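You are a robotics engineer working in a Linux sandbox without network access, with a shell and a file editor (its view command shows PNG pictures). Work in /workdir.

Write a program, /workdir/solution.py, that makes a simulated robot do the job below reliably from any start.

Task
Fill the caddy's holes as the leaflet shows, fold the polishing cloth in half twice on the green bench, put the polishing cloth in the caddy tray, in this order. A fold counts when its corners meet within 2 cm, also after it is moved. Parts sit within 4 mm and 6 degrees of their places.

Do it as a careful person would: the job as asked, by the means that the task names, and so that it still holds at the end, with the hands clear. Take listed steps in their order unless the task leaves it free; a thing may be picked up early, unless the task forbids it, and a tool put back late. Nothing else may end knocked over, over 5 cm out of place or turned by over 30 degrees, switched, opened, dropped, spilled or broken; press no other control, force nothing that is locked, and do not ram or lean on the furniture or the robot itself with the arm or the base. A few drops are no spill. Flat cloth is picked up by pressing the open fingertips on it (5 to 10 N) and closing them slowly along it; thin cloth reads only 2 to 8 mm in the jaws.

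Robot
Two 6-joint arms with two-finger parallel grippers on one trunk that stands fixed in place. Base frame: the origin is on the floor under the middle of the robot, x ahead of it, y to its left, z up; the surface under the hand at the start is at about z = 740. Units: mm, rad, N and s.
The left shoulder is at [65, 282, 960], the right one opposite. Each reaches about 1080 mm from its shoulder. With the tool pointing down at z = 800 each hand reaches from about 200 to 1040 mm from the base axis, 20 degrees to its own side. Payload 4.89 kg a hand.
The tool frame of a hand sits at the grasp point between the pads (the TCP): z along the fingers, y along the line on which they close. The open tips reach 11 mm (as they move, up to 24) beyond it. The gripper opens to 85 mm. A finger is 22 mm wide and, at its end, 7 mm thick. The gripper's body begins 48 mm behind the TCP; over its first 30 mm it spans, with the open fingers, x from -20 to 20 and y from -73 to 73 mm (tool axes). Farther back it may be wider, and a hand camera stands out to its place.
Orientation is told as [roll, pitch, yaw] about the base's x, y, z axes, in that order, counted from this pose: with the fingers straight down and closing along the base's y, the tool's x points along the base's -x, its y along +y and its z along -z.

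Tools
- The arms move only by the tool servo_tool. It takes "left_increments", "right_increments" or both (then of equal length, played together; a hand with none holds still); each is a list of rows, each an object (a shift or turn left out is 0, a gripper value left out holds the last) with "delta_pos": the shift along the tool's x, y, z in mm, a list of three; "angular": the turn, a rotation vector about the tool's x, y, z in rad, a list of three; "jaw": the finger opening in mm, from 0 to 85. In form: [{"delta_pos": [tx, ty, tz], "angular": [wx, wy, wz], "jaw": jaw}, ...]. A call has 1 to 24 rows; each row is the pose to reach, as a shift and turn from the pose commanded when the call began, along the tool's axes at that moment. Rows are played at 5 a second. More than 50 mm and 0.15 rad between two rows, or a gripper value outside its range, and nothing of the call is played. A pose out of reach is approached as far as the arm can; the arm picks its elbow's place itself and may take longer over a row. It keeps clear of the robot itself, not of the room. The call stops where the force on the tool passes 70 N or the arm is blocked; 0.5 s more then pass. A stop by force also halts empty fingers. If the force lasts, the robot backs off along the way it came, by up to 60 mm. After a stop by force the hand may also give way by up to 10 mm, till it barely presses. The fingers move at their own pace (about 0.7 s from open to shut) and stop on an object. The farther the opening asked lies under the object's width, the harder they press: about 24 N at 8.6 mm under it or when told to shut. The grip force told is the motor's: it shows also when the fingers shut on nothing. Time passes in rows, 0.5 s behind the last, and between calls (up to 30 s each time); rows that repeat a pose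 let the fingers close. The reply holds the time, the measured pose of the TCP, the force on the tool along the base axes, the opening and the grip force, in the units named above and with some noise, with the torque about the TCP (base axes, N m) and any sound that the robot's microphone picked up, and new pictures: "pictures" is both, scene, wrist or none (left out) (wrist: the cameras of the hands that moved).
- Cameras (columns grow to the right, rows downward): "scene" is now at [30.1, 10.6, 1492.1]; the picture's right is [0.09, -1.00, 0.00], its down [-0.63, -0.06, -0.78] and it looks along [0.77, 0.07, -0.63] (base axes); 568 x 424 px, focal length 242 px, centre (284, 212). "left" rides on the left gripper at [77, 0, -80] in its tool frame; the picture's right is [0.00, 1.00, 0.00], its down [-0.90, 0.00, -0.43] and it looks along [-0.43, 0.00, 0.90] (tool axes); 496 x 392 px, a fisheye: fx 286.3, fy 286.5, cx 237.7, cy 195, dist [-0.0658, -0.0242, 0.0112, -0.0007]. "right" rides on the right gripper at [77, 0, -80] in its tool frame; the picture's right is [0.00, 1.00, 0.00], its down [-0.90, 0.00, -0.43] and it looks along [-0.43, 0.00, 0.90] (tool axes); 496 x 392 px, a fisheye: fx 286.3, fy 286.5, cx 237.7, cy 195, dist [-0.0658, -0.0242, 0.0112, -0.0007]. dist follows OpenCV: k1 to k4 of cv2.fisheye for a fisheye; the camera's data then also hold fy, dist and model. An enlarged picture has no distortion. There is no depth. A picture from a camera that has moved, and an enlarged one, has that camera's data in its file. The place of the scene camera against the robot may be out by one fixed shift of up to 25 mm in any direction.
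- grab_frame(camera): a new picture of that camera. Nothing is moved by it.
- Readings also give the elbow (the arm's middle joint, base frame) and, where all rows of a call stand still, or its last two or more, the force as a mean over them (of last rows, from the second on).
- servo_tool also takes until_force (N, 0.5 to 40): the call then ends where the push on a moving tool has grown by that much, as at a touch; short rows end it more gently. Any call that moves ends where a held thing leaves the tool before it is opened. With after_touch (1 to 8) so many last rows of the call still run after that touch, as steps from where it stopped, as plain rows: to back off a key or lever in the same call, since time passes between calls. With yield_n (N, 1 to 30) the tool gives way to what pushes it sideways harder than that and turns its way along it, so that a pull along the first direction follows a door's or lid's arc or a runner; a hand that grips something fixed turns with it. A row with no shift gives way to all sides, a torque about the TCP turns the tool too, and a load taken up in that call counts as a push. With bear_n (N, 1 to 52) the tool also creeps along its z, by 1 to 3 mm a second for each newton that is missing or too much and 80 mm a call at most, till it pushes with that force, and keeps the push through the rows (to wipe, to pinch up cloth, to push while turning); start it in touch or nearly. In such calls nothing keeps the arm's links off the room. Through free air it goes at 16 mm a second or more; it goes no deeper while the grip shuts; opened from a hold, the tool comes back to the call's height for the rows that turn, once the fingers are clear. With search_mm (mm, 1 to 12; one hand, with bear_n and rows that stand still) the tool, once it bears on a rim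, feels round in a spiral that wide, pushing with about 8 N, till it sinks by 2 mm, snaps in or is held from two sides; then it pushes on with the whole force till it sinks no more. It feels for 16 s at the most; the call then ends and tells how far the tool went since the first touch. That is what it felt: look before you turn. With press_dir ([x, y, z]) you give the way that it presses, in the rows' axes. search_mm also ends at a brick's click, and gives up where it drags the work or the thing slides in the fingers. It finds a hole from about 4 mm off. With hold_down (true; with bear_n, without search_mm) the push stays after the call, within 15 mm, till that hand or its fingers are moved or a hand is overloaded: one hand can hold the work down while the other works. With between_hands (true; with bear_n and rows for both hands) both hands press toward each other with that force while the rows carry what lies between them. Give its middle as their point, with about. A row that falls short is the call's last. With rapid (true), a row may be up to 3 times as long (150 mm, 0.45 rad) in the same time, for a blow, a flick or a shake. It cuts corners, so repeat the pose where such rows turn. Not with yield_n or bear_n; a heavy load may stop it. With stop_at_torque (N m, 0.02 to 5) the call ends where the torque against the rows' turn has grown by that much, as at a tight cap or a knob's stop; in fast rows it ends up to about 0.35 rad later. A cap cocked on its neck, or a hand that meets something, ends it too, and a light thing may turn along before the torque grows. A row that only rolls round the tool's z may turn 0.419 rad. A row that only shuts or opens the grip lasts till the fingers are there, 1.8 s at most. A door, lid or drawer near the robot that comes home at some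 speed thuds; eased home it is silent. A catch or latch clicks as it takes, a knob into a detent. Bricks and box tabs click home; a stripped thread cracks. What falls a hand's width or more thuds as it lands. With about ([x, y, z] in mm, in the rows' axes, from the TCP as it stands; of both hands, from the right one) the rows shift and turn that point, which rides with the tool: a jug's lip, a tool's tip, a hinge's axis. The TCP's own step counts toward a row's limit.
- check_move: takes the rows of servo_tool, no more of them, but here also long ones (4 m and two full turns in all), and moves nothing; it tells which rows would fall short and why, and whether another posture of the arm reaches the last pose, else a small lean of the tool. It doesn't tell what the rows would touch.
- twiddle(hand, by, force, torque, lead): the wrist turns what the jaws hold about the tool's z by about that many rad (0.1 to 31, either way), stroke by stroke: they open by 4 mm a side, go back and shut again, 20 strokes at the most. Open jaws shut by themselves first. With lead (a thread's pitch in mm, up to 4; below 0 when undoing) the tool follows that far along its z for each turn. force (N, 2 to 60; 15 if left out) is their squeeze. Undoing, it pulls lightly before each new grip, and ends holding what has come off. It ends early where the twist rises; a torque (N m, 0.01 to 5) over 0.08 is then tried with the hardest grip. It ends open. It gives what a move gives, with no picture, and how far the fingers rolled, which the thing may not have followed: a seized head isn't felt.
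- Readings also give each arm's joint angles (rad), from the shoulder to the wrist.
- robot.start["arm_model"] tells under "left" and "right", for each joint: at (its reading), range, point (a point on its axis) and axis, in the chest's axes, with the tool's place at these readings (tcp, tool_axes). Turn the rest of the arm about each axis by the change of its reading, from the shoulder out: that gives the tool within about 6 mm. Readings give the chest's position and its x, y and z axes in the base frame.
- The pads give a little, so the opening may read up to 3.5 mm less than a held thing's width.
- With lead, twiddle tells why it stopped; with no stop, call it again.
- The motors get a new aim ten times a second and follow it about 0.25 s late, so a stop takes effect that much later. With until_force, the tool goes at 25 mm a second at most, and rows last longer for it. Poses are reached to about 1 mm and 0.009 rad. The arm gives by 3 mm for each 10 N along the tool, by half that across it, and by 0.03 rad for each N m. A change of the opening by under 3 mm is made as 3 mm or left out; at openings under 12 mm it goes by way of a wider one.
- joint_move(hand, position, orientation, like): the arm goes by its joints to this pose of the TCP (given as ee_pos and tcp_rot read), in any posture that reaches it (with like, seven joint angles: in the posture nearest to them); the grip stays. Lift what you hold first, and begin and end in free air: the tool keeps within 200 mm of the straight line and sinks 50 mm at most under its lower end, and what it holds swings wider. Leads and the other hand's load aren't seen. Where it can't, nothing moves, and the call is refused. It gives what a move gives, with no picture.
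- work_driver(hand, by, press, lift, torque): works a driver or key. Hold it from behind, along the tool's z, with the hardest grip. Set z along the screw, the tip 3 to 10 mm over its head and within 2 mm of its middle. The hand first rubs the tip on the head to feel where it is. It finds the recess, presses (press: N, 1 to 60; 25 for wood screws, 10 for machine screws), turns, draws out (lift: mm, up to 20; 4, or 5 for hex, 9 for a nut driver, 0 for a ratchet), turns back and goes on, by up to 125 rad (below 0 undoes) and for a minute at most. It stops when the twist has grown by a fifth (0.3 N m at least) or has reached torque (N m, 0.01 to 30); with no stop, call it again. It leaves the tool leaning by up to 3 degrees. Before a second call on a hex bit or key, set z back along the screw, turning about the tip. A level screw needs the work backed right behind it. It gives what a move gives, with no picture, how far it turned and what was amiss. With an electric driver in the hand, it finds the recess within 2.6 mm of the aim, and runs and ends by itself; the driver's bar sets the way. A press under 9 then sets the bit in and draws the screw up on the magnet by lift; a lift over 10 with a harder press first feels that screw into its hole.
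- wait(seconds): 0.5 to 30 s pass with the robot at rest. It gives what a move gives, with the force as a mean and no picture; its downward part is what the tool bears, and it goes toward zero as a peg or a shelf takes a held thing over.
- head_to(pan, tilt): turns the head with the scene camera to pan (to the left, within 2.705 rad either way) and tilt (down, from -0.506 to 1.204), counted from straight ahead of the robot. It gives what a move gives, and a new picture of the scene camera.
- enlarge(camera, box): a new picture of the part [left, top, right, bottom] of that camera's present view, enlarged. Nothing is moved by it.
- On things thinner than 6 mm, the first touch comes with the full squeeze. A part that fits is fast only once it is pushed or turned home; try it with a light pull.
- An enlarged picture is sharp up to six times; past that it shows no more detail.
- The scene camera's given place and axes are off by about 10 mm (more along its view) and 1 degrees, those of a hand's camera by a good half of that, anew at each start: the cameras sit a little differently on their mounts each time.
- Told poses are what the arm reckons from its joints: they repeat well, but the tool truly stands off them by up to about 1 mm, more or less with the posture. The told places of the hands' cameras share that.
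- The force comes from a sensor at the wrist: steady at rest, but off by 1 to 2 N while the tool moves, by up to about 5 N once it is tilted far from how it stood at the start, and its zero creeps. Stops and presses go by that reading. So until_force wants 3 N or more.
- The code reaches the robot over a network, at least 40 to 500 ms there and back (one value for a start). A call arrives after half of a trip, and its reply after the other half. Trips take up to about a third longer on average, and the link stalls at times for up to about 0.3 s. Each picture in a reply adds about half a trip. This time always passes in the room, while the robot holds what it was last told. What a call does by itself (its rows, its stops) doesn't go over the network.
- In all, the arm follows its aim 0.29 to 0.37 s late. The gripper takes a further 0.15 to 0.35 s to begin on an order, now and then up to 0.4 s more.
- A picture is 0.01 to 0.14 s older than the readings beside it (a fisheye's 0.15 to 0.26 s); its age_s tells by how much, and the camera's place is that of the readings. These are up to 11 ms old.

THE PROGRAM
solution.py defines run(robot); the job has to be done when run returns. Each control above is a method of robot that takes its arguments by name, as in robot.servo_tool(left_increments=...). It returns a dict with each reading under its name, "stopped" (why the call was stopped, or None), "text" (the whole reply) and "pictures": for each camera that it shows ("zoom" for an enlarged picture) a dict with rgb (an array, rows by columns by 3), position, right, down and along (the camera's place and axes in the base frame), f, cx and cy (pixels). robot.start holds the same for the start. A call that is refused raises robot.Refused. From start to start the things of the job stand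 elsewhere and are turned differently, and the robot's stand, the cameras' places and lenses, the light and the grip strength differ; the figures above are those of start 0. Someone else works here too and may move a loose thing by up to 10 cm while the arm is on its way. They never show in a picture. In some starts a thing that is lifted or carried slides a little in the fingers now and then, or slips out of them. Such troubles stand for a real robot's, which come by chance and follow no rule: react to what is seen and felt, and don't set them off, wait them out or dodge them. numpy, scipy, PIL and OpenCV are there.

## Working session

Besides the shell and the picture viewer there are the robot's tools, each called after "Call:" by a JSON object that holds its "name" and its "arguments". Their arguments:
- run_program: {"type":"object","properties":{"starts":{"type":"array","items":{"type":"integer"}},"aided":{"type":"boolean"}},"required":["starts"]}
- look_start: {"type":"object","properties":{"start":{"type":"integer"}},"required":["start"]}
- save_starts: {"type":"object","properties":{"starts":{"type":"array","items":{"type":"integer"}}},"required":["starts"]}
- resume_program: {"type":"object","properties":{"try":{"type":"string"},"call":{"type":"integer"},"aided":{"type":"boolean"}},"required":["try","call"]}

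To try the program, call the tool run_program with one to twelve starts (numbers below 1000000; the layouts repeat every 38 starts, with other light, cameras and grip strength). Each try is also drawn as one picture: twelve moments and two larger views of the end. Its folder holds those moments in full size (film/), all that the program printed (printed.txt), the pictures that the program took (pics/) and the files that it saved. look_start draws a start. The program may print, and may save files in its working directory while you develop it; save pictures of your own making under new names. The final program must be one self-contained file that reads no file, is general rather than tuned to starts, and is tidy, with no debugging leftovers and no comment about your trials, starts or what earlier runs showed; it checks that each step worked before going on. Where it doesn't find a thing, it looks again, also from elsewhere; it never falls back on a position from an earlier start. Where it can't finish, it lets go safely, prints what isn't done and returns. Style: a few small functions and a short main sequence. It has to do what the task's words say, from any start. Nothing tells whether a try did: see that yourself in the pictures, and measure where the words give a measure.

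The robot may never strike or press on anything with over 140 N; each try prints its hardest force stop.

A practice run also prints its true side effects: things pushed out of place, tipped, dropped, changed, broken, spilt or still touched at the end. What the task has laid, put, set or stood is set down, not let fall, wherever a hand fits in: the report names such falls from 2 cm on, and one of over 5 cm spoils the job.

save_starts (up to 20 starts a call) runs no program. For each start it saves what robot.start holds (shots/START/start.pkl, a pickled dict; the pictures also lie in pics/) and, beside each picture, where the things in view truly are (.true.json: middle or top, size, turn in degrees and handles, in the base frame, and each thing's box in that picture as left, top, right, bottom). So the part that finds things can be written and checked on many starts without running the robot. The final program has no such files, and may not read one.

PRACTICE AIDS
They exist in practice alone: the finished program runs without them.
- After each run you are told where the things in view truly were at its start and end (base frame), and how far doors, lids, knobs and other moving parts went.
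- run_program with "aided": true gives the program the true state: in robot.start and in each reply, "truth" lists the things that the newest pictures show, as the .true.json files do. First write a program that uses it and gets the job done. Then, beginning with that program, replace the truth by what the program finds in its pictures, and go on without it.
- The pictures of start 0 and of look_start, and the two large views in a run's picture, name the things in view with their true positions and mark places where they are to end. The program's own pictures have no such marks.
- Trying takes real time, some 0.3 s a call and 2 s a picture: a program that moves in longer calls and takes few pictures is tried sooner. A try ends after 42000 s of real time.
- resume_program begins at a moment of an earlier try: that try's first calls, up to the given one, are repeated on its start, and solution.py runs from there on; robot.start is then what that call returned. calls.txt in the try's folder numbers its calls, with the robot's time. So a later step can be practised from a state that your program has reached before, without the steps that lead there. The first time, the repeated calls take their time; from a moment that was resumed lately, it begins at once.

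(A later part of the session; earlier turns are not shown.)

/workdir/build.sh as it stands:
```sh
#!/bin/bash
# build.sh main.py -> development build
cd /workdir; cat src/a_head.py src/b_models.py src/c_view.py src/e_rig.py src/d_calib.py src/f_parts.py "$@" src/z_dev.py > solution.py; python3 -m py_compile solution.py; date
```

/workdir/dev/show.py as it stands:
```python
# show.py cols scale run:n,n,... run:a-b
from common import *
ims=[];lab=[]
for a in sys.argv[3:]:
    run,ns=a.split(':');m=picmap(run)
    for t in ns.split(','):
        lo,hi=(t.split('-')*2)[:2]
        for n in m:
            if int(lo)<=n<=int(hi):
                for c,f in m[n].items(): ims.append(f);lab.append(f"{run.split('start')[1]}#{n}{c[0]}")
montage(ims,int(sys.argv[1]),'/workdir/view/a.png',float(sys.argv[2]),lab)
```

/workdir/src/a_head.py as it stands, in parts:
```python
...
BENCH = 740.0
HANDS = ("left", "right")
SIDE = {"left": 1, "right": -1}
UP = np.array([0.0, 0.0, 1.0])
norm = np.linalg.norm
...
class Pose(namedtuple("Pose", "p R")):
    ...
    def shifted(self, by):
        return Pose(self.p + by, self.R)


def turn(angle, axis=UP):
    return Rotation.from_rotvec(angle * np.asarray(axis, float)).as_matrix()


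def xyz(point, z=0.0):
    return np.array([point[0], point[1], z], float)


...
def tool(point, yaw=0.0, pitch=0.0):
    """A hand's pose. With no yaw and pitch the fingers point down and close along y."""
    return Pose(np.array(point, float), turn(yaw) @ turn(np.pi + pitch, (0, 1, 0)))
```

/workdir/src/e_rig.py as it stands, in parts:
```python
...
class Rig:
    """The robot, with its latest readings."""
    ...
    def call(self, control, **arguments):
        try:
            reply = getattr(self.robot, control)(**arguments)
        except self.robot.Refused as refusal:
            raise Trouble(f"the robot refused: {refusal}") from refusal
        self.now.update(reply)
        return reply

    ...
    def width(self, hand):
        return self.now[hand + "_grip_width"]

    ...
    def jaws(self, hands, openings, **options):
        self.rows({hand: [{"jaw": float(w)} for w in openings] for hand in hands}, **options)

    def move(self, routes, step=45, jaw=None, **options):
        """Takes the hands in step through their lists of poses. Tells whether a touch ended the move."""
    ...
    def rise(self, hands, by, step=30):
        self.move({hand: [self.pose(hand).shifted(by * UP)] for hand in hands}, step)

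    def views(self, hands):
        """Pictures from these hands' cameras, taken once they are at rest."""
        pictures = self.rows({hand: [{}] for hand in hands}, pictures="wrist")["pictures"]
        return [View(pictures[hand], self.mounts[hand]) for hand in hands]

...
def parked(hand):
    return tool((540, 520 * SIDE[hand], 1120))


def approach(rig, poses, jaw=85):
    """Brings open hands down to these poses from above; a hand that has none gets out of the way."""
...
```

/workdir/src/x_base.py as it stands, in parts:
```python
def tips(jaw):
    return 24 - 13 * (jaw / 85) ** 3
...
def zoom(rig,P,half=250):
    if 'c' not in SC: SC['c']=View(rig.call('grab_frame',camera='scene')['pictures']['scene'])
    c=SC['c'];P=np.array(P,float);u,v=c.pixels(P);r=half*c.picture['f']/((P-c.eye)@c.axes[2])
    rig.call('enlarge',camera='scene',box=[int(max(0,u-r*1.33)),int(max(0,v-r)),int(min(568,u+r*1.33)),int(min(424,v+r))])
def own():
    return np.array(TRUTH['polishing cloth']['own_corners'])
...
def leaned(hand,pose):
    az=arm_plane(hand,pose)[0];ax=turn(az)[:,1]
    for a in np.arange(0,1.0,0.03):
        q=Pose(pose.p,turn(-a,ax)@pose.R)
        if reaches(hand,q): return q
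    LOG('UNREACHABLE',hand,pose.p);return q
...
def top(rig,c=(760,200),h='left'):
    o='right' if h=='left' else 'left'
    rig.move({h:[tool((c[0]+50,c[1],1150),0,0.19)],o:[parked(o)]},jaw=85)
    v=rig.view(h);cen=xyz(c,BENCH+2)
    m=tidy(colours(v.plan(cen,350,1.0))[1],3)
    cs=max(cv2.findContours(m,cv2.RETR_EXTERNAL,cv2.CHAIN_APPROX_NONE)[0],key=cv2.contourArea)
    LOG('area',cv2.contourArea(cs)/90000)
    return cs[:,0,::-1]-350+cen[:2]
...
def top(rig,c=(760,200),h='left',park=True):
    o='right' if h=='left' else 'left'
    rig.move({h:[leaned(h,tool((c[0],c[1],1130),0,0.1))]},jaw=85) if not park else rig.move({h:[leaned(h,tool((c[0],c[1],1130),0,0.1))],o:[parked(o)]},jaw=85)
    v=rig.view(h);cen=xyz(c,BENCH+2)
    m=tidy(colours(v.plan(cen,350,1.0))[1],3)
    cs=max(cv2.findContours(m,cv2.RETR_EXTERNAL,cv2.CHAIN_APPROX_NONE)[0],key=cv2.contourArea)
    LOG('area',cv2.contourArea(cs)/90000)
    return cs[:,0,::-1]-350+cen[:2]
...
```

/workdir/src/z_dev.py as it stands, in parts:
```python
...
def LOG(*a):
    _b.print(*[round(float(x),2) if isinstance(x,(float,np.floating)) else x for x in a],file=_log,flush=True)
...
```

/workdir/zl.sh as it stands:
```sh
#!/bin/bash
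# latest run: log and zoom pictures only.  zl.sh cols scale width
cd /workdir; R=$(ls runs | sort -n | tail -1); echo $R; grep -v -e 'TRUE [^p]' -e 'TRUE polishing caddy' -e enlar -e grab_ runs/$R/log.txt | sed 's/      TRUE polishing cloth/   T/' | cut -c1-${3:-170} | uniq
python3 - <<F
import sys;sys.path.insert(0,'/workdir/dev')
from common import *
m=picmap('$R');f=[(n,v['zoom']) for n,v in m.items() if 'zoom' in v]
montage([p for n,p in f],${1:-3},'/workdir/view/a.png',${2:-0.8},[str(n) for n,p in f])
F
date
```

```bash
cd /workdir && grep -e RES -e TROU -e CRASH runs/025_start1/log.txt | cut -c1-200 | head -20; grep -e '#[23] ' -e '#1[5-9] ' runs/025_start1/log.txt | cut -c1-420
```

```text
TROUBLE stopped in row 9 (left hand): the arm was blocked (arm near the other arm); the commanded pose is now the measured one
TROUBLE stopped in row 11 (left hand): the arm was blocked (arm near the other arm); the commanded pose is now the measured one
RES 45 0 [(-90, 213), (-60, 118), (-45, 104), (-30, 103), (0, 103), (30, 104), (45, 103), (60, 103), (90, 149)]
TROUBLE stopped in row 12 (left hand): the arm was blocked (arm near the other arm); the commanded pose is now the measured one
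RES 45 12 [(-90, 143), (-60, 91), (-45, 91), (-30, 91), (0, 91), (30, 90), (45, 90), (60, 91), (90, 99)]
TROUBLE stopped in row 9 (left hand): the arm was blocked (arm near the other arm); the commanded pose is now the measured one
RES 65 0 [(-90, 215), (-60, 119), (-45, 103), (-30, 101), (0, 101), (30, 101), (45, 101), (60, 103), (90, 133)]
TROUBLE stopped in row 12 (left hand): the arm was blocked (arm near the other arm); the commanded pose is now the measured one
RES 65 12 [(-90, 129), (-60, 90), (-45, 89), (-30, 90), (0, 89), (30, 90), (45, 89), (60, 90), (90, 89)]
  #2 servo t=6.5/4 L13 [786.5 100.3 950.6] [   0    0 -135] F[-0.4 0.0 0.1] w55.0 g0 R13 [573.2 100.6 950.5] [  0   0 -45] F[0.3 -0.7 -0.3] w55.0 g0  stops so far: 1 stopped in row 9 (left hand): the arm was blocked (arm near the other arm); the commanded pose is now the measured one
  #3 servo t=7.7/5 L2 [844.5 100.0 948.7] [   0    0 -135] F[-0.3 -0.3 -0.2] w55.0 g0 R2 [515.3 100.2 950.2] [  0   0 -45] F[0.8 -0.3 -0.3] w55.0 g0  stops so far: 1
  #15 servo t=33.2/23 L3 [676.2 258.6 955.2] [  2   1 -44] F[0.1 -0.9 0.1] w55.0 g0 R3 [675.0 -58.4 955.6] [-2  2 43] F[0.5 0.1 0.5] w55.0 g0  stops so far: 1
  #16 servo t=35.1/24 L5 [597.5 242.5 949.8] [  0   0 -15] F[0.1 0.1 0.1] w55.0 g0 R5 [761.7 -42.9 949.4] [ 0  0 75] F[0.8 0.3 -1.0] w55.0 g0  stops so far: 1
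  #17 servo t=38.3/27 L12 [655.2 144.1 950.1] [ -1  -1 -17] F[-11.4 20.2 -0.2] w54.7 g0 R12 [707.7 54.1 949.7] [ 2 -2 76] F[12.2 -20.6 -0.2] w55.0 g0  stops so far: 1
  #18 servo t=39.8/28 L3 [597.0 236.1 954.5] [  1   2 -14] F[-0.1 -0.2 0.2] w55.0 g0 R3 [755.5 -37.4 955.0] [-2  2 74] F[-0.1 0.4 0.1] w55.0 g0  stops so far: 1
  #19 servo t=41.2/29 L3 [563.4 217.1 949.4] [0 0 0] F[0.2 0.1 0.4] w55.0 g0 R3 [797.0 -16.0 950.3] [ 0  0 90] F[0.1 -0.2 0.4] w55.0 g0  stops so far: 1
```

```bash
cd /workdir && cat >> src/x_base.py <<'E'
def tipped(p,yaw,pitch,jaw=0):
    "pose with the middle of the fingertips over p and their lowest edge at p's height"
    t=tool(p,yaw,pitch)
    return t.shifted(-tips(jaw)*t.R[:,2]+11*abs(np.sin(pitch))*UP)
def xpinch(rig,spots,opening=50,bear=7,step=5):
    poses={h:tipped(xyz(s[0],BENCH+3),s[1],s[2] if len(s)>2 else 0,opening) for h,s in spots.items()}
    approach(rig,{h:p.shifted(50*UP) for h,p in poses.items()},opening)
    rig.move({h:[p] for h,p in poses.items()},15)
    for _ in range(5):
        w=max(rig.width(h) for h in poses)
        rows=[{}]*5+[{'jaw':float(j)} for j in list(np.arange(w-step,2.9,-step))+[0,0]]
        if not rig.rows({h:rows for h in poses},bear_n=bear)['stopped']: break
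def pair(o,a,d,pts,spread=45,lean=0):
    a=np.radians(a);R=turn(a)
    return {h:[leaned(h,tipped(xyz(o,BENCH)+R@(s_,s*d/2,z),a-s*np.radians(spread),-np.radians(lean))) for s_,z in pts] for h,s in SIDE.items()}
E
cat > src/x1.py <<'E'
def run(robot):
    rig=Rig(robot);rig.call('wait',seconds=0.5)
    O=top(rig,(700,200))
    a=O[(O@(-1,-1)).argmax()];b=O[(O@(1,-1)).argmax()];LOG(a,b)
    pa,pb=a+(15,15),b+(-12,12);d=norm(pa-pb)
    xpinch(rig,{'left':(pa,np.radians(45),-0.2),'right':(pb,np.radians(135),-0.2)},60)
    zoom(rig,[650,200,745],170)
    rig.move(pair((pa+pb)/2,90,d,[(30,80),(140,220),(200,310)],45,12),35)
    zoom(rig,[650,200,900],200)
    o=(610,100);L=270
    rig.move(pair(o,0,d,[(-20,L+30)],45,12),35)
    zoom(rig,[610,100,900],170)
    rig.move(pair(o,0,d,[(-20,L+10),(0,L-10),(40,L-25),(20+L/2,L/2)],45,12),25)
    zoom(rig,[670,100,790],150)
    C=own();x0=(C[0][0]+C[1][0])/2-o[0]+15
    rig.move(pair(o,0,d,[(x0+L/4+5,L/4+15)],45,12),15)
    C=own();m=(C[0]+C[1])/2;o=(m[0]+15,m[1]-15-d/2)
    rig.views(HANDS)
    rig.move(pair(o,0,d,[(0,8)],45,12),15)
    rig.jaws(HANDS,[15,30,50]);rig.rise(HANDS,120)
    zoom(rig,[670,100,745],110)
E
./build.sh src/x_base.py src/x1.py
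```

```text
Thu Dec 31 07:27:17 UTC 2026
```

Call:
{"name": "resume_program", "arguments": {"try": "024_start1", "call": 197, "aided": true}}

```text
start 1: the program ran to its end; ended at 517 s after 9 calls; force stops 0; side effects: pk cloth is still touched; picture: runs/026_start1/film.png
truly, at the start (base frame, mm): polishing caddy middle [732.0, -385.0, 754.0], turned -54.0 degrees; shellac bottle middle [827.0, -121.0, 798.0], turned 151.0 degrees; oil dropper middle [768.0, 4.0, 791.0], turned 133.0 degrees; beeswax jar middle [903.0, 161.0, 767.0], turned -93.0 degrees; cork block middle [791.0, 176.0, 762.0], turned 156.0 degrees; polishing cloth middle [660.0, 210.0, 758.0], its own corners [[662.0, 303.0, 741.0], [723.0, 209.0, 743.0], [606.0, 122.0, 741.0], [660.0, 145.0, 785.0]], 19% lying open; green bench top [878.0, -20.0, 740.0], turned -90.0 degrees; caddy tray top [700.0, -408.0, 746.0], turned -54.0 degrees
truly, at the end (base frame, mm): polishing caddy middle [733.0, -385.0, 754.0], turned -54.0 degrees; shellac bottle middle [775.0, -258.0, 804.0], turned 142.0 degrees; oil dropper middle [803.0, -296.0, 797.0], turned 78.0 degrees; beeswax jar middle [834.0, -341.0, 773.0], turned -133.0 degrees; cork block middle [869.0, -389.0, 768.0], turned 125.0 degrees; polishing cloth middle [625.0, 186.0, 744.0], its own corners [[591.0, 325.0, 746.0], [568.0, 332.0, 742.0], [568.0, 51.0, 750.0], [583.0, 70.0, 753.0]], 43% lying open; green bench top [878.0, -20.0, 740.0], turned -90.0 degrees; caddy tray top [701.0, -408.0, 746.0], turned -54.0 degrees; leaflet middle [1075.0, 47.0, 873.0], turned -93.0 degrees
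CRASH 200,310)],45,12),35)
    ~~~~~~~~^^^^^^^^^^^^^^^^^^^^^^^^^^^^^^^^^^^^^^^^^^^^^^^^^^^^^^^^^^^^^
  File "solution.py", line 322, in move
    raise Trouble(stopped)
<run_path>.Trouble: stopped in row 1 (left hand): the arm was blocked (hand on the other arm); the commanded pose is now the measured one

real 69
```

```bash
cd /workdir && ./zl.sh 4 0.8;  python3 dev/show.py 4 0.75 026_start1:2-99
```

```text
026_start1
   T [[596, 340, 746], [571, 339, 742], [565, 56, 747], [567, 70, 753]] 0.45 765.0
  #1 wait t=493.4/1 {'seconds': 0.5}
  #2 servo t=497.2/3 L15 [700.1 200.4 1130.3] [0 6 0] F[-0.8 -0.5 -0.8] w85.1 g0 R15 [537.3 -520.9 1118.1] [0 0 0] F[1.1 -0.2 0.1] w85.1 g0 
  #3 servo t=498.3/5 L1 [700.3 200.6 1130.1] [0 6 0] F[-0.8 0.0 -0.9] w85.1 g0 {'pictures': 'wrist'}
area 0.42
[576.  54.] [694.  50.]
  #4 servo t=504.2/10 L24 [588.9 67.5 815.2] [  0 -12  45] F[-0.5 -0.3 0.5] w60.2 g0 R24 [686.0 55.5 819.7] [  0 -12 135] F[0.8 -0.1 0.4] w60.5 g0  right hand out of reac
  #5 servo t=505.2/11 L4 [589.0 67.5 802.5] [  0 -12  45] F[-0.4 -0.2 0.7] w60.2 g0 R4 [686.1 55.4 816.6] [  0 -12 135] F[0.8 -0.3 0.6] w60.5 g0  right hand out of reach,
  #6 servo t=515.3/61 L18 [595.4 72.5 767.5] [  0 -11  45] F[-0.9 0.8 7.9] w1.6 g30 R18 [680.2 61.9 767.2] [  0 -12 135] F[2.1 -0.2 7.3] w0.0 g26 {'bear_n': 7} the left w
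   T [[591, 325, 746], [568, 332, 742], [568, 52, 750], [582, 70, 753]] 0.43 763.0
  #9 servo t=516.5/69 L13 [595.3 72.5 767.8] [  0 -11  45] F[-0.3 -0.4 1.9] w1.6 g30 R13 [680.7 61.4 767.5] [  0 -12 135] F[0.9 -0.2 1.1] w0.0 g26  the left wrist leant o
CRASH Traceback (most recent call last):
  File "solution.py", line 881, in run
    try: _run(spy)
         ~~~~^^^^^
  File "solution.py", line 830, in run
    rig.move(pair((pa+pb)/2,90,d,[(30,80),(140,220),(200,310)],45,12),35)
    ~~~~~~~~^^^^^^^^^^^^^^^^^^^^^^^^^^^^^^^^^^^^^^^^^^^^^^^^^^^^^^^^^^^^^
  File "solution.py", line 322, in move
    raise Trouble(stopped)
<run_path>.Trouble: stopped in row 1 (left hand): the arm was blocked (hand on the other arm); the commanded pose is now the measured one

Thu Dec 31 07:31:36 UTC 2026
```

View /workdir/view/a.png

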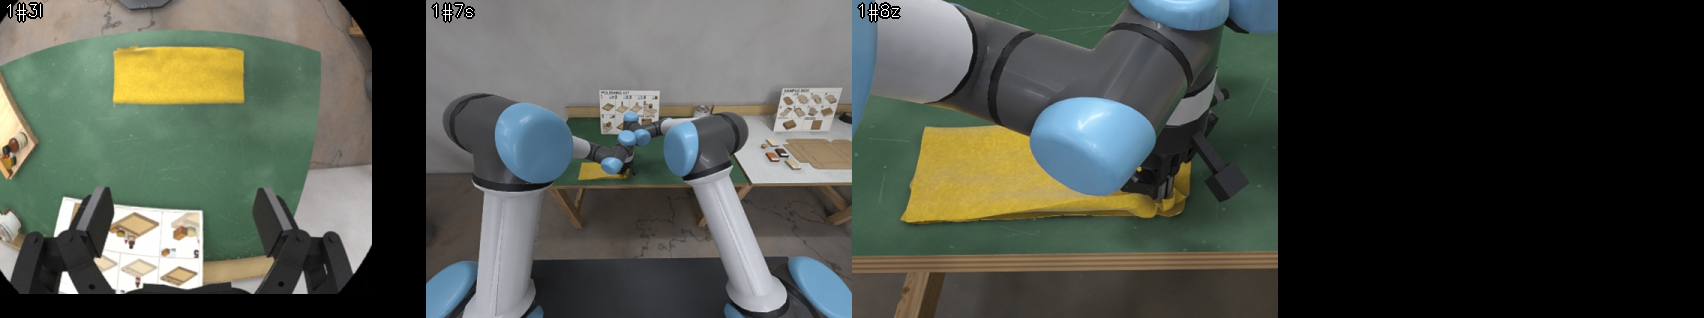

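```bash
cd /workdir && cat >> src/x_base.py <<'E'
def pinch1(rig,h,p,yaw,opening=50,bear=7,step=5,pitch=0):
    pose=tipped(xyz(p,BENCH+4),np.radians(yaw),pitch,opening)
    rig.move({h:[pose.shifted(150*UP),pose.shifted(40*UP)]},jaw=opening)
    rig.move({h:[pose]},15)
    for _ in range(5):
        rows=[{}]*5+[{'jaw':float(j)} for j in list(np.arange(rig.width(h)-step,2.9,-step))+[0]]
        if not rig.rows({h:rows},bear_n=bear)['stopped']: break
def pair(o,a,d,pts,spread=(45,45),lean=(0,0)):
    a=np.radians(a);R=turn(a)
    return {h:[leaned(h,tipped(xyz(o,BENCH)+R@(s_,s*d/2,z),a-s*np.radians(spread[k]),-np.radians(lean[k]))) for s_,z in pts] for k,(h,s) in enumerate(SIDE.items())}
E
cat > src/x1.py <<'E'
def run(robot):
    rig=Rig(robot);rig.call('wait',seconds=0.5)
    rig.move({'left':[tool((560,250,950),0.7)]})
    pb=np.array((685,70));pa=np.array((580,72));d=norm(pa-pb)
    pinch1(rig,'right',pb,165,44)
    rig.move({'right':[tipped(xyz(pb-(0,12),BENCH+3),np.radians(165),-0.4)]})
    C=own();pa=(C[2]+C[3])[:2]/2+(10,10);d=norm(pa-pb+(0,12))
    pinch1(rig,'left',pa,45,64)
    k=dict(spread=(45,75),lean=(0,23))
    rig.move(pair((pa+pb)/2,90,d,[(30,80),(140,220),(160,310)],**k),35)
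    o=(610,100);L=265
    rig.move(pair(o,0,d,[(-20,L+30)],**k),35)
    zoom(rig,[610,100,900],170)
    rig.move(pair(o,0,d,[(-20,L+10),(0,L-10),(40,L-25),(20+L/2,L/2)],**k),25)
    zoom(rig,[670,100,790],150)
    C=own();x0=(C[0][0]+C[1][0])/2-o[0]+8
    rig.move(pair(o,0,d,[(x0+L/4+5,L/4+15)],**k),15)
    C=own();m=(C[0]+C[1])/2;o=(m[0]+8,m[1]-8-d/2)
    rig.views(HANDS)
    rig.move(pair(o,0,d,[(0,8)],**k),15)
    rig.jaws(HANDS,[15,30,50]);rig.rise(HANDS,120)
    zoom(rig,[670,100,745],110)
E
./build.sh src/x_base.py src/x1.py
```

```text
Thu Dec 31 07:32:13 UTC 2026
```

Call:
{"name": "resume_program", "arguments": {"try": "024_start1", "call": 197, "aided": true}}

```text
start 1: the program ran to its end; ended at 547 s after 21 calls; force stops 0; side effects: none; picture: runs/027_start1/film.png
truly, at the start (base frame, mm): polishing caddy middle [732.0, -385.0, 754.0], turned -54.0 degrees; shellac bottle middle [827.0, -121.0, 798.0], turned 151.0 degrees; oil dropper middle [768.0, 4.0, 791.0], turned 133.0 degrees; beeswax jar middle [903.0, 161.0, 767.0], turned -93.0 degrees; cork block middle [791.0, 176.0, 762.0], turned 156.0 degrees; polishing cloth middle [660.0, 210.0, 758.0], its own corners [[662.0, 303.0, 741.0], [723.0, 209.0, 743.0], [606.0, 122.0, 741.0], [660.0, 145.0, 785.0]], 19% lying open; green bench top [878.0, -20.0, 740.0], turned -90.0 degrees; caddy tray top [700.0, -408.0, 746.0], turned -54.0 degrees
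truly, at the end (base frame, mm): polishing caddy middle [733.0, -385.0, 754.0], turned -54.0 degrees; shellac bottle middle [775.0, -258.0, 804.0], turned 142.0 degrees; oil dropper middle [803.0, -296.0, 797.0], turned 78.0 degrees; polishing cloth middle [749.0, 135.0, 748.0], its own corners [[717.0, 205.0, 752.0], [673.0, 179.0, 742.0], [701.0, 194.0, 741.0], [706.0, 189.0, 754.0]], 25% lying open; green bench top [878.0, -20.0, 740.0], turned -90.0 degrees; caddy tray top [701.0, -408.0, 746.0], turned -54.0 degrees; leaflet middle [1075.0, 47.0, 873.0], turned -93.0 degrees
real 262
```

```bash
cd /workdir && ./zl.sh 4 0.8;  python3 dev/show.py 4 0.75 027_start1:2-99
```

```text
027_start1
   T [[596, 340, 746], [571, 339, 742], [565, 56, 747], [567, 70, 753]] 0.45 765.0
  #1 wait t=493.4/1 {'seconds': 0.5}
  #2 servo t=497.6/4 L17 [559.7 250.4 949.8] [ 0  0 40] F[-0.3 0.1 -0.7] w30.1 g0 
  #3 servo t=501.1/7 R13 [685.6 69.9 806.4] [  0   0 165] F[0.4 0.3 0.7] w44.5 g0 
  #4 servo t=502.5/9 R3 [684.6 69.9 765.6] [  0   0 165] F[0.2 0.5 0.1] w44.5 g0 
  #5 servo t=513.0/61 R14 [685.3 70.2 766.1] [  0   0 165] F[0.1 -0.8 7.7] w3.8 g5 {'bear_n': 7}
   T [[610, 328, 745], [582, 328, 743], [574, 45, 741], [571, 58, 748]] 0.42 766.0
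  #6 servo t=514.4/70 R3 [693.9 55.3 768.2] [  0 -23 165] F[0.6 1.5 5.3] w3.5 g4 
   T [[617, 318, 745], [590, 319, 743], [576, 34, 741], [573, 48, 747]] 0.42 770.0
  #7 servo t=516.9/85 L8 [584.8 50.2 803.5] [ 0  0 45] F[-0.3 -0.6 0.1] w64.0 g0 
   T [[618, 317, 745], [590, 319, 743], [576, 34, 741], [574, 47, 747]] 0.42 770.0
  #8 servo t=518.6/97 L3 [584.5 51.4 762.4] [ 0  0 45] F[-0.5 -0.3 0.3] w64.0 g0 
   T [[618, 317, 745], [590, 319, 743], [576, 34, 741], [574, 47, 748]] 0.42 770.0
  #9 servo t=525.8/144 L18 [586.1 51.4 764.5] [-1  0 45] F[1.5 0.3 6.4] w3.2 g32 {'bear_n': 7}
   T [[610, 310, 745], [589, 316, 743], [580, 46, 740], [588, 53, 754]] 0.39 772.0
  #10 servo t=529.0/166 L12 [585.9 219.9 1071.7] [ 0  0 45] F[3.1 -0.3 -0.4] w3.2 g32 R12 [691.9 218.6 1075.8] [-20  -3 170] F[-2.7 -0.3 0.8] w3.5 g4 
   T [[545, 245, 839], [553, 246, 816], [579, 214, 1048], [588, 222, 1061]] 0.1 1079.0
  #11 servo t=533.3/192 L17 [589.3 149.6 1058.3] [  0   0 -45] F[-0.2 -1.4 0.1] w2.9 g32 R17 [589.1 39.5 1060.3] [  0 -23  75] F[0.8 0.2 1.2] w3.2 g3 
   T [[596, 185, 822], [601, 185, 801], [584, 156, 1034], [592, 147, 1048]] 0.08 1066.0
   T [[595, 188, 823], [600, 185, 801], [584, 156, 1034], [592, 147, 1048]] 0.08 1066.0
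   T [[597, 187, 823], [602, 184, 801], [584, 156, 1034], [592, 147, 1048]] 0.08 1066.0
  #14 servo t=537.1/213 L12 [762.6 151.9 896.1] [  0   0 -45] F[0.0 -1.7 0.4] w2.9 g32 R12 [760.0 41.4 898.8] [  0 -23  75] F[0.5 0.7 0.7] w3.2 g3 
   T [[716, 209, 760], [673, 177, 742], [758, 158, 872], [766, 149, 886]] 0.22 904.0
   T [[716, 209, 760], [673, 177, 742], [757, 158, 872], [766, 149, 886]] 0.22 903.0
  #16 servo t=539.0/224 L4 [773.7 149.9 845.7] [  0   0 -45] F[-0.8 -1.6 0.1] w2.9 g32 R4 [771.5 40.0 847.9] [  0 -23  75] F[0.1 1.0 1.4] w3.2 g3 
   T [[715, 203, 754], [673, 177, 743], [769, 156, 822], [777, 147, 836]] 0.26 853.0
  #17 servo t=540.0/230 L1 [773.8 149.9 845.8] [  0   0 -45] F[-0.7 -1.6 0.2] w2.9 g32 R1 [771.5 40.0 848.1] [  0 -23  75] F[0.2 1.2 1.3] w3.2 g3 {'pictures': 'wrist'}
  #18 servo t=542.7/245 L8 [702.2 182.8 772.0] [  0   0 -45] F[-0.1 -2.3 0.8] w2.9 g31 R8 [699.3 72.1 774.7] [  0 -23  75] F[0.9 1.5 1.7] w3.5 g4 
   T [[715, 203, 752], [673, 178, 741], [697, 189, 748], [705, 180, 762]] 0.24 779.0
  #19 servo t=544.9/256 L3 [702.0 183.0 771.9] [  0   0 -45] F[0.0 -0.6 0.4] w49.9 g0 R3 [699.2 72.0 774.5] [  0 -23  75] F[0.7 0.1 1.3] w49.6 g0 
   T [[720, 211, 751], [673, 179, 742], [701, 194, 741], [706, 189, 754]] 0.25 772.0
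  #20 servo t=546.8/261 L5 [701.2 182.8 891.6] [  0   0 -45] F[-0.4 -0.4 -0.3] w49.9 g0 R5 [699.2 71.7 894.3] [  0 -23  75] F[0.3 -0.5 0.3] w49.6 g0 
   T [[717, 205, 752], [673, 179, 742], [701, 194, 741], [706, 189, 754]] 0.25 772.0
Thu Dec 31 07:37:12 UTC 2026
```

View /workdir/view/a.png

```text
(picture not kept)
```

```bash
cd /workdir && cat > src/x1.py <<'E'
def run(robot):
    rig=Rig(robot);rig.call('wait',seconds=0.5)
    k=dict(spread=(45,75),lean=(0,23));d=98
    o=(537,100);L=255
    rig.move(pair(o,0,d,[(-45,L+30),(-45,L-70),(100,L-80),(200,L-150),(270,50)],**k),25)
    zoom(rig,[690,100,770],170)
    C=own();m=(C[0]+C[1])/2;o=(m[0]+8,m[1]-8-d/2)
    rig.move(pair(o,0,d,[(0.75*L,0.35*L),(L/2,L/2-10),(L/4+5,L/4+15)],**k),15)
    zoom(rig,[690,100,770],170)
    C=own();m=(C[0]+C[1])/2;o=(m[0]+8,m[1]-8-d/2)
    rig.move(pair(o,0,d,[(0,8)],**k),15)
    rig.jaws(HANDS,[15,30,50]);rig.rise(HANDS,120)
    zoom(rig,[650,100,745],120)
    C=own();m=C.mean(0)
    rig.move({'left':[parked('left')]})
    pinch1(rig,'right',m+(12,-12,0),-45,75)
    rig.move({'right':[tool(m+(60,-60,150),-0.78),tool((680,0,990),-0.78)]},25)
    zoom(rig,[680,0,880],140)
E
./build.sh src/x_base.py src/x1.py
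```

```text
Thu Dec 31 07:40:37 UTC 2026
```

Call:
{"name": "resume_program", "arguments": {"try": "027_start1", "call": 208, "aided": true}}

```text
start 1: the program ran to its end; ended at 570 s after 16 calls; force stops 0; side effects: pk cloth is still touched; picture: runs/028_start1/film.png
truly, at the start (base frame, mm): polishing caddy middle [732.0, -385.0, 754.0], turned -54.0 degrees; shellac bottle middle [827.0, -121.0, 798.0], turned 151.0 degrees; oil dropper middle [768.0, 4.0, 791.0], turned 133.0 degrees; beeswax jar middle [903.0, 161.0, 767.0], turned -93.0 degrees; cork block middle [791.0, 176.0, 762.0], turned 156.0 degrees; polishing cloth middle [660.0, 210.0, 758.0], its own corners [[662.0, 303.0, 741.0], [723.0, 209.0, 743.0], [606.0, 122.0, 741.0], [660.0, 145.0, 785.0]], 19% lying open; green bench top [878.0, -20.0, 740.0], turned -90.0 degrees; caddy tray top [700.0, -408.0, 746.0], turned -54.0 degrees
truly, at the end (base frame, mm): polishing caddy middle [733.0, -385.0, 754.0], turned -54.0 degrees; shellac bottle middle [775.0, -258.0, 804.0], turned 142.0 degrees; oil dropper middle [803.0, -296.0, 797.0], turned 78.0 degrees; beeswax jar middle [834.0, -341.0, 773.0], turned -133.0 degrees; cork block middle [869.0, -389.0, 768.0], turned 125.0 degrees; polishing cloth middle [696.0, -27.0, 931.0], its own corners [[673.0, 9.0, 972.0], [664.0, 14.0, 964.0], [666.0, 14.0, 976.0], [670.0, 9.0, 980.0]], 12% lying open; green bench top [878.0, -20.0, 740.0], turned -90.0 degrees; caddy tray top [701.0, -408.0, 746.0], turned -54.0 degrees; leaflet middle [1075.0, 47.0, 873.0], turned -93.0 degrees
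real 152
```

```bash
cd /workdir && ./zl.sh 4 0.8
```

```text
028_start1
   T [[596, 185, 822], [601, 185, 801], [584, 156, 1034], [592, 147, 1048]] 0.08 1066.0
  #1 wait t=534.5/6 {'seconds': 0.5}
   T [[596, 188, 823], [601, 185, 801], [584, 156, 1034], [592, 147, 1048]] 0.08 1066.0
  #2 servo t=540.1/35 L24 [807.0 150.0 813.2] [  0   0 -45] F[-0.4 -1.0 -0.2] w2.9 g31 R24 [805.0 41.8 816.9] [  0 -23  75] F[0.4 0.5 1.4] w3.2 g3 
   T [[645, 208, 749], [618, 186, 741], [802, 156, 789], [810, 147, 803]] 0.35 820.0
  #5 servo t=544.5/57 L15 [708.0 188.6 843.0] [  0   0 -45] F[0.4 -0.9 0.2] w2.9 g32 R15 [705.2 81.6 844.8] [  0 -23  75] F[0.5 0.0 1.1] w3.2 g3 
   T [[682, 211, 750], [659, 184, 741], [703, 194, 819], [711, 186, 833]] 0.22 851.0
  #7 servo t=546.8/71 L6 [678.6 189.6 771.8] [  0   0 -45] F[0.2 -0.9 0.5] w2.9 g32 R6 [676.7 82.6 774.7] [  0 -23  75] F[0.1 0.1 1.5] w3.2 g4 
   T [[683, 213, 749], [653, 186, 741], [674, 196, 748], [682, 187, 762]] 0.23 779.0
  #8 servo t=549.0/83 L3 [678.6 189.7 771.8] [  0   0 -45] F[-0.1 -0.4 0.6] w49.9 g0 R3 [676.6 82.6 774.6] [  0 -23  75] F[0.2 -0.2 1.0] w50.6 g0 
   T [[684, 213, 749], [654, 187, 741], [676, 200, 741], [687, 200, 758]] 0.23 779.0
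  #9 servo t=550.9/89 L5 [678.6 189.8 892.1] [  0   0 -45] F[-0.1 -0.2 -0.3] w49.9 g0 R5 [676.4 82.5 894.9] [  0 -23  75] F[0.6 -0.1 2.1] w50.6 g0 
   T [[684, 213, 749], [653, 187, 741], [674, 200, 741], [674, 195, 755]] 0.23 779.0
  #11 servo t=554.0/91 L10 [539.5 520.8 1119.4] [0 0 0] F[-0.7 0.0 -0.4] w49.9 g0 
  #12 servo t=559.0/95 R21 [683.2 186.5 799.1] [  0   0 -45] F[0.6 -0.2 -1.1] w75.2 g0 
  #13 servo t=560.5/98 R3 [683.1 187.4 758.6] [  0   1 -45] F[0.2 0.3 0.2] w75.2 g0 
   T [[684, 212, 747], [654, 188, 741], [670, 199, 741], [674, 199, 752]] 0.23 772.0
  #14 servo t=566.1/131 R20 [684.1 187.7 766.5] [  0   0 -45] F[1.3 1.1 6.2] w4.5 g31 {'bear_n': 7}
   T [[677, 197, 753], [668, 201, 746], [670, 202, 757], [674, 197, 761]] 0.18 780.0
  #15 servo t=569.6/151 R13 [679.7 -0.0 985.2] [  0   0 -45] F[0.1 -0.3 0.0] w4.5 g31 
   T [[673, 9, 972], [664, 14, 964], [666, 14, 976], [670, 9, 980]] 0.12 996.0
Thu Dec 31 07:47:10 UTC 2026
```

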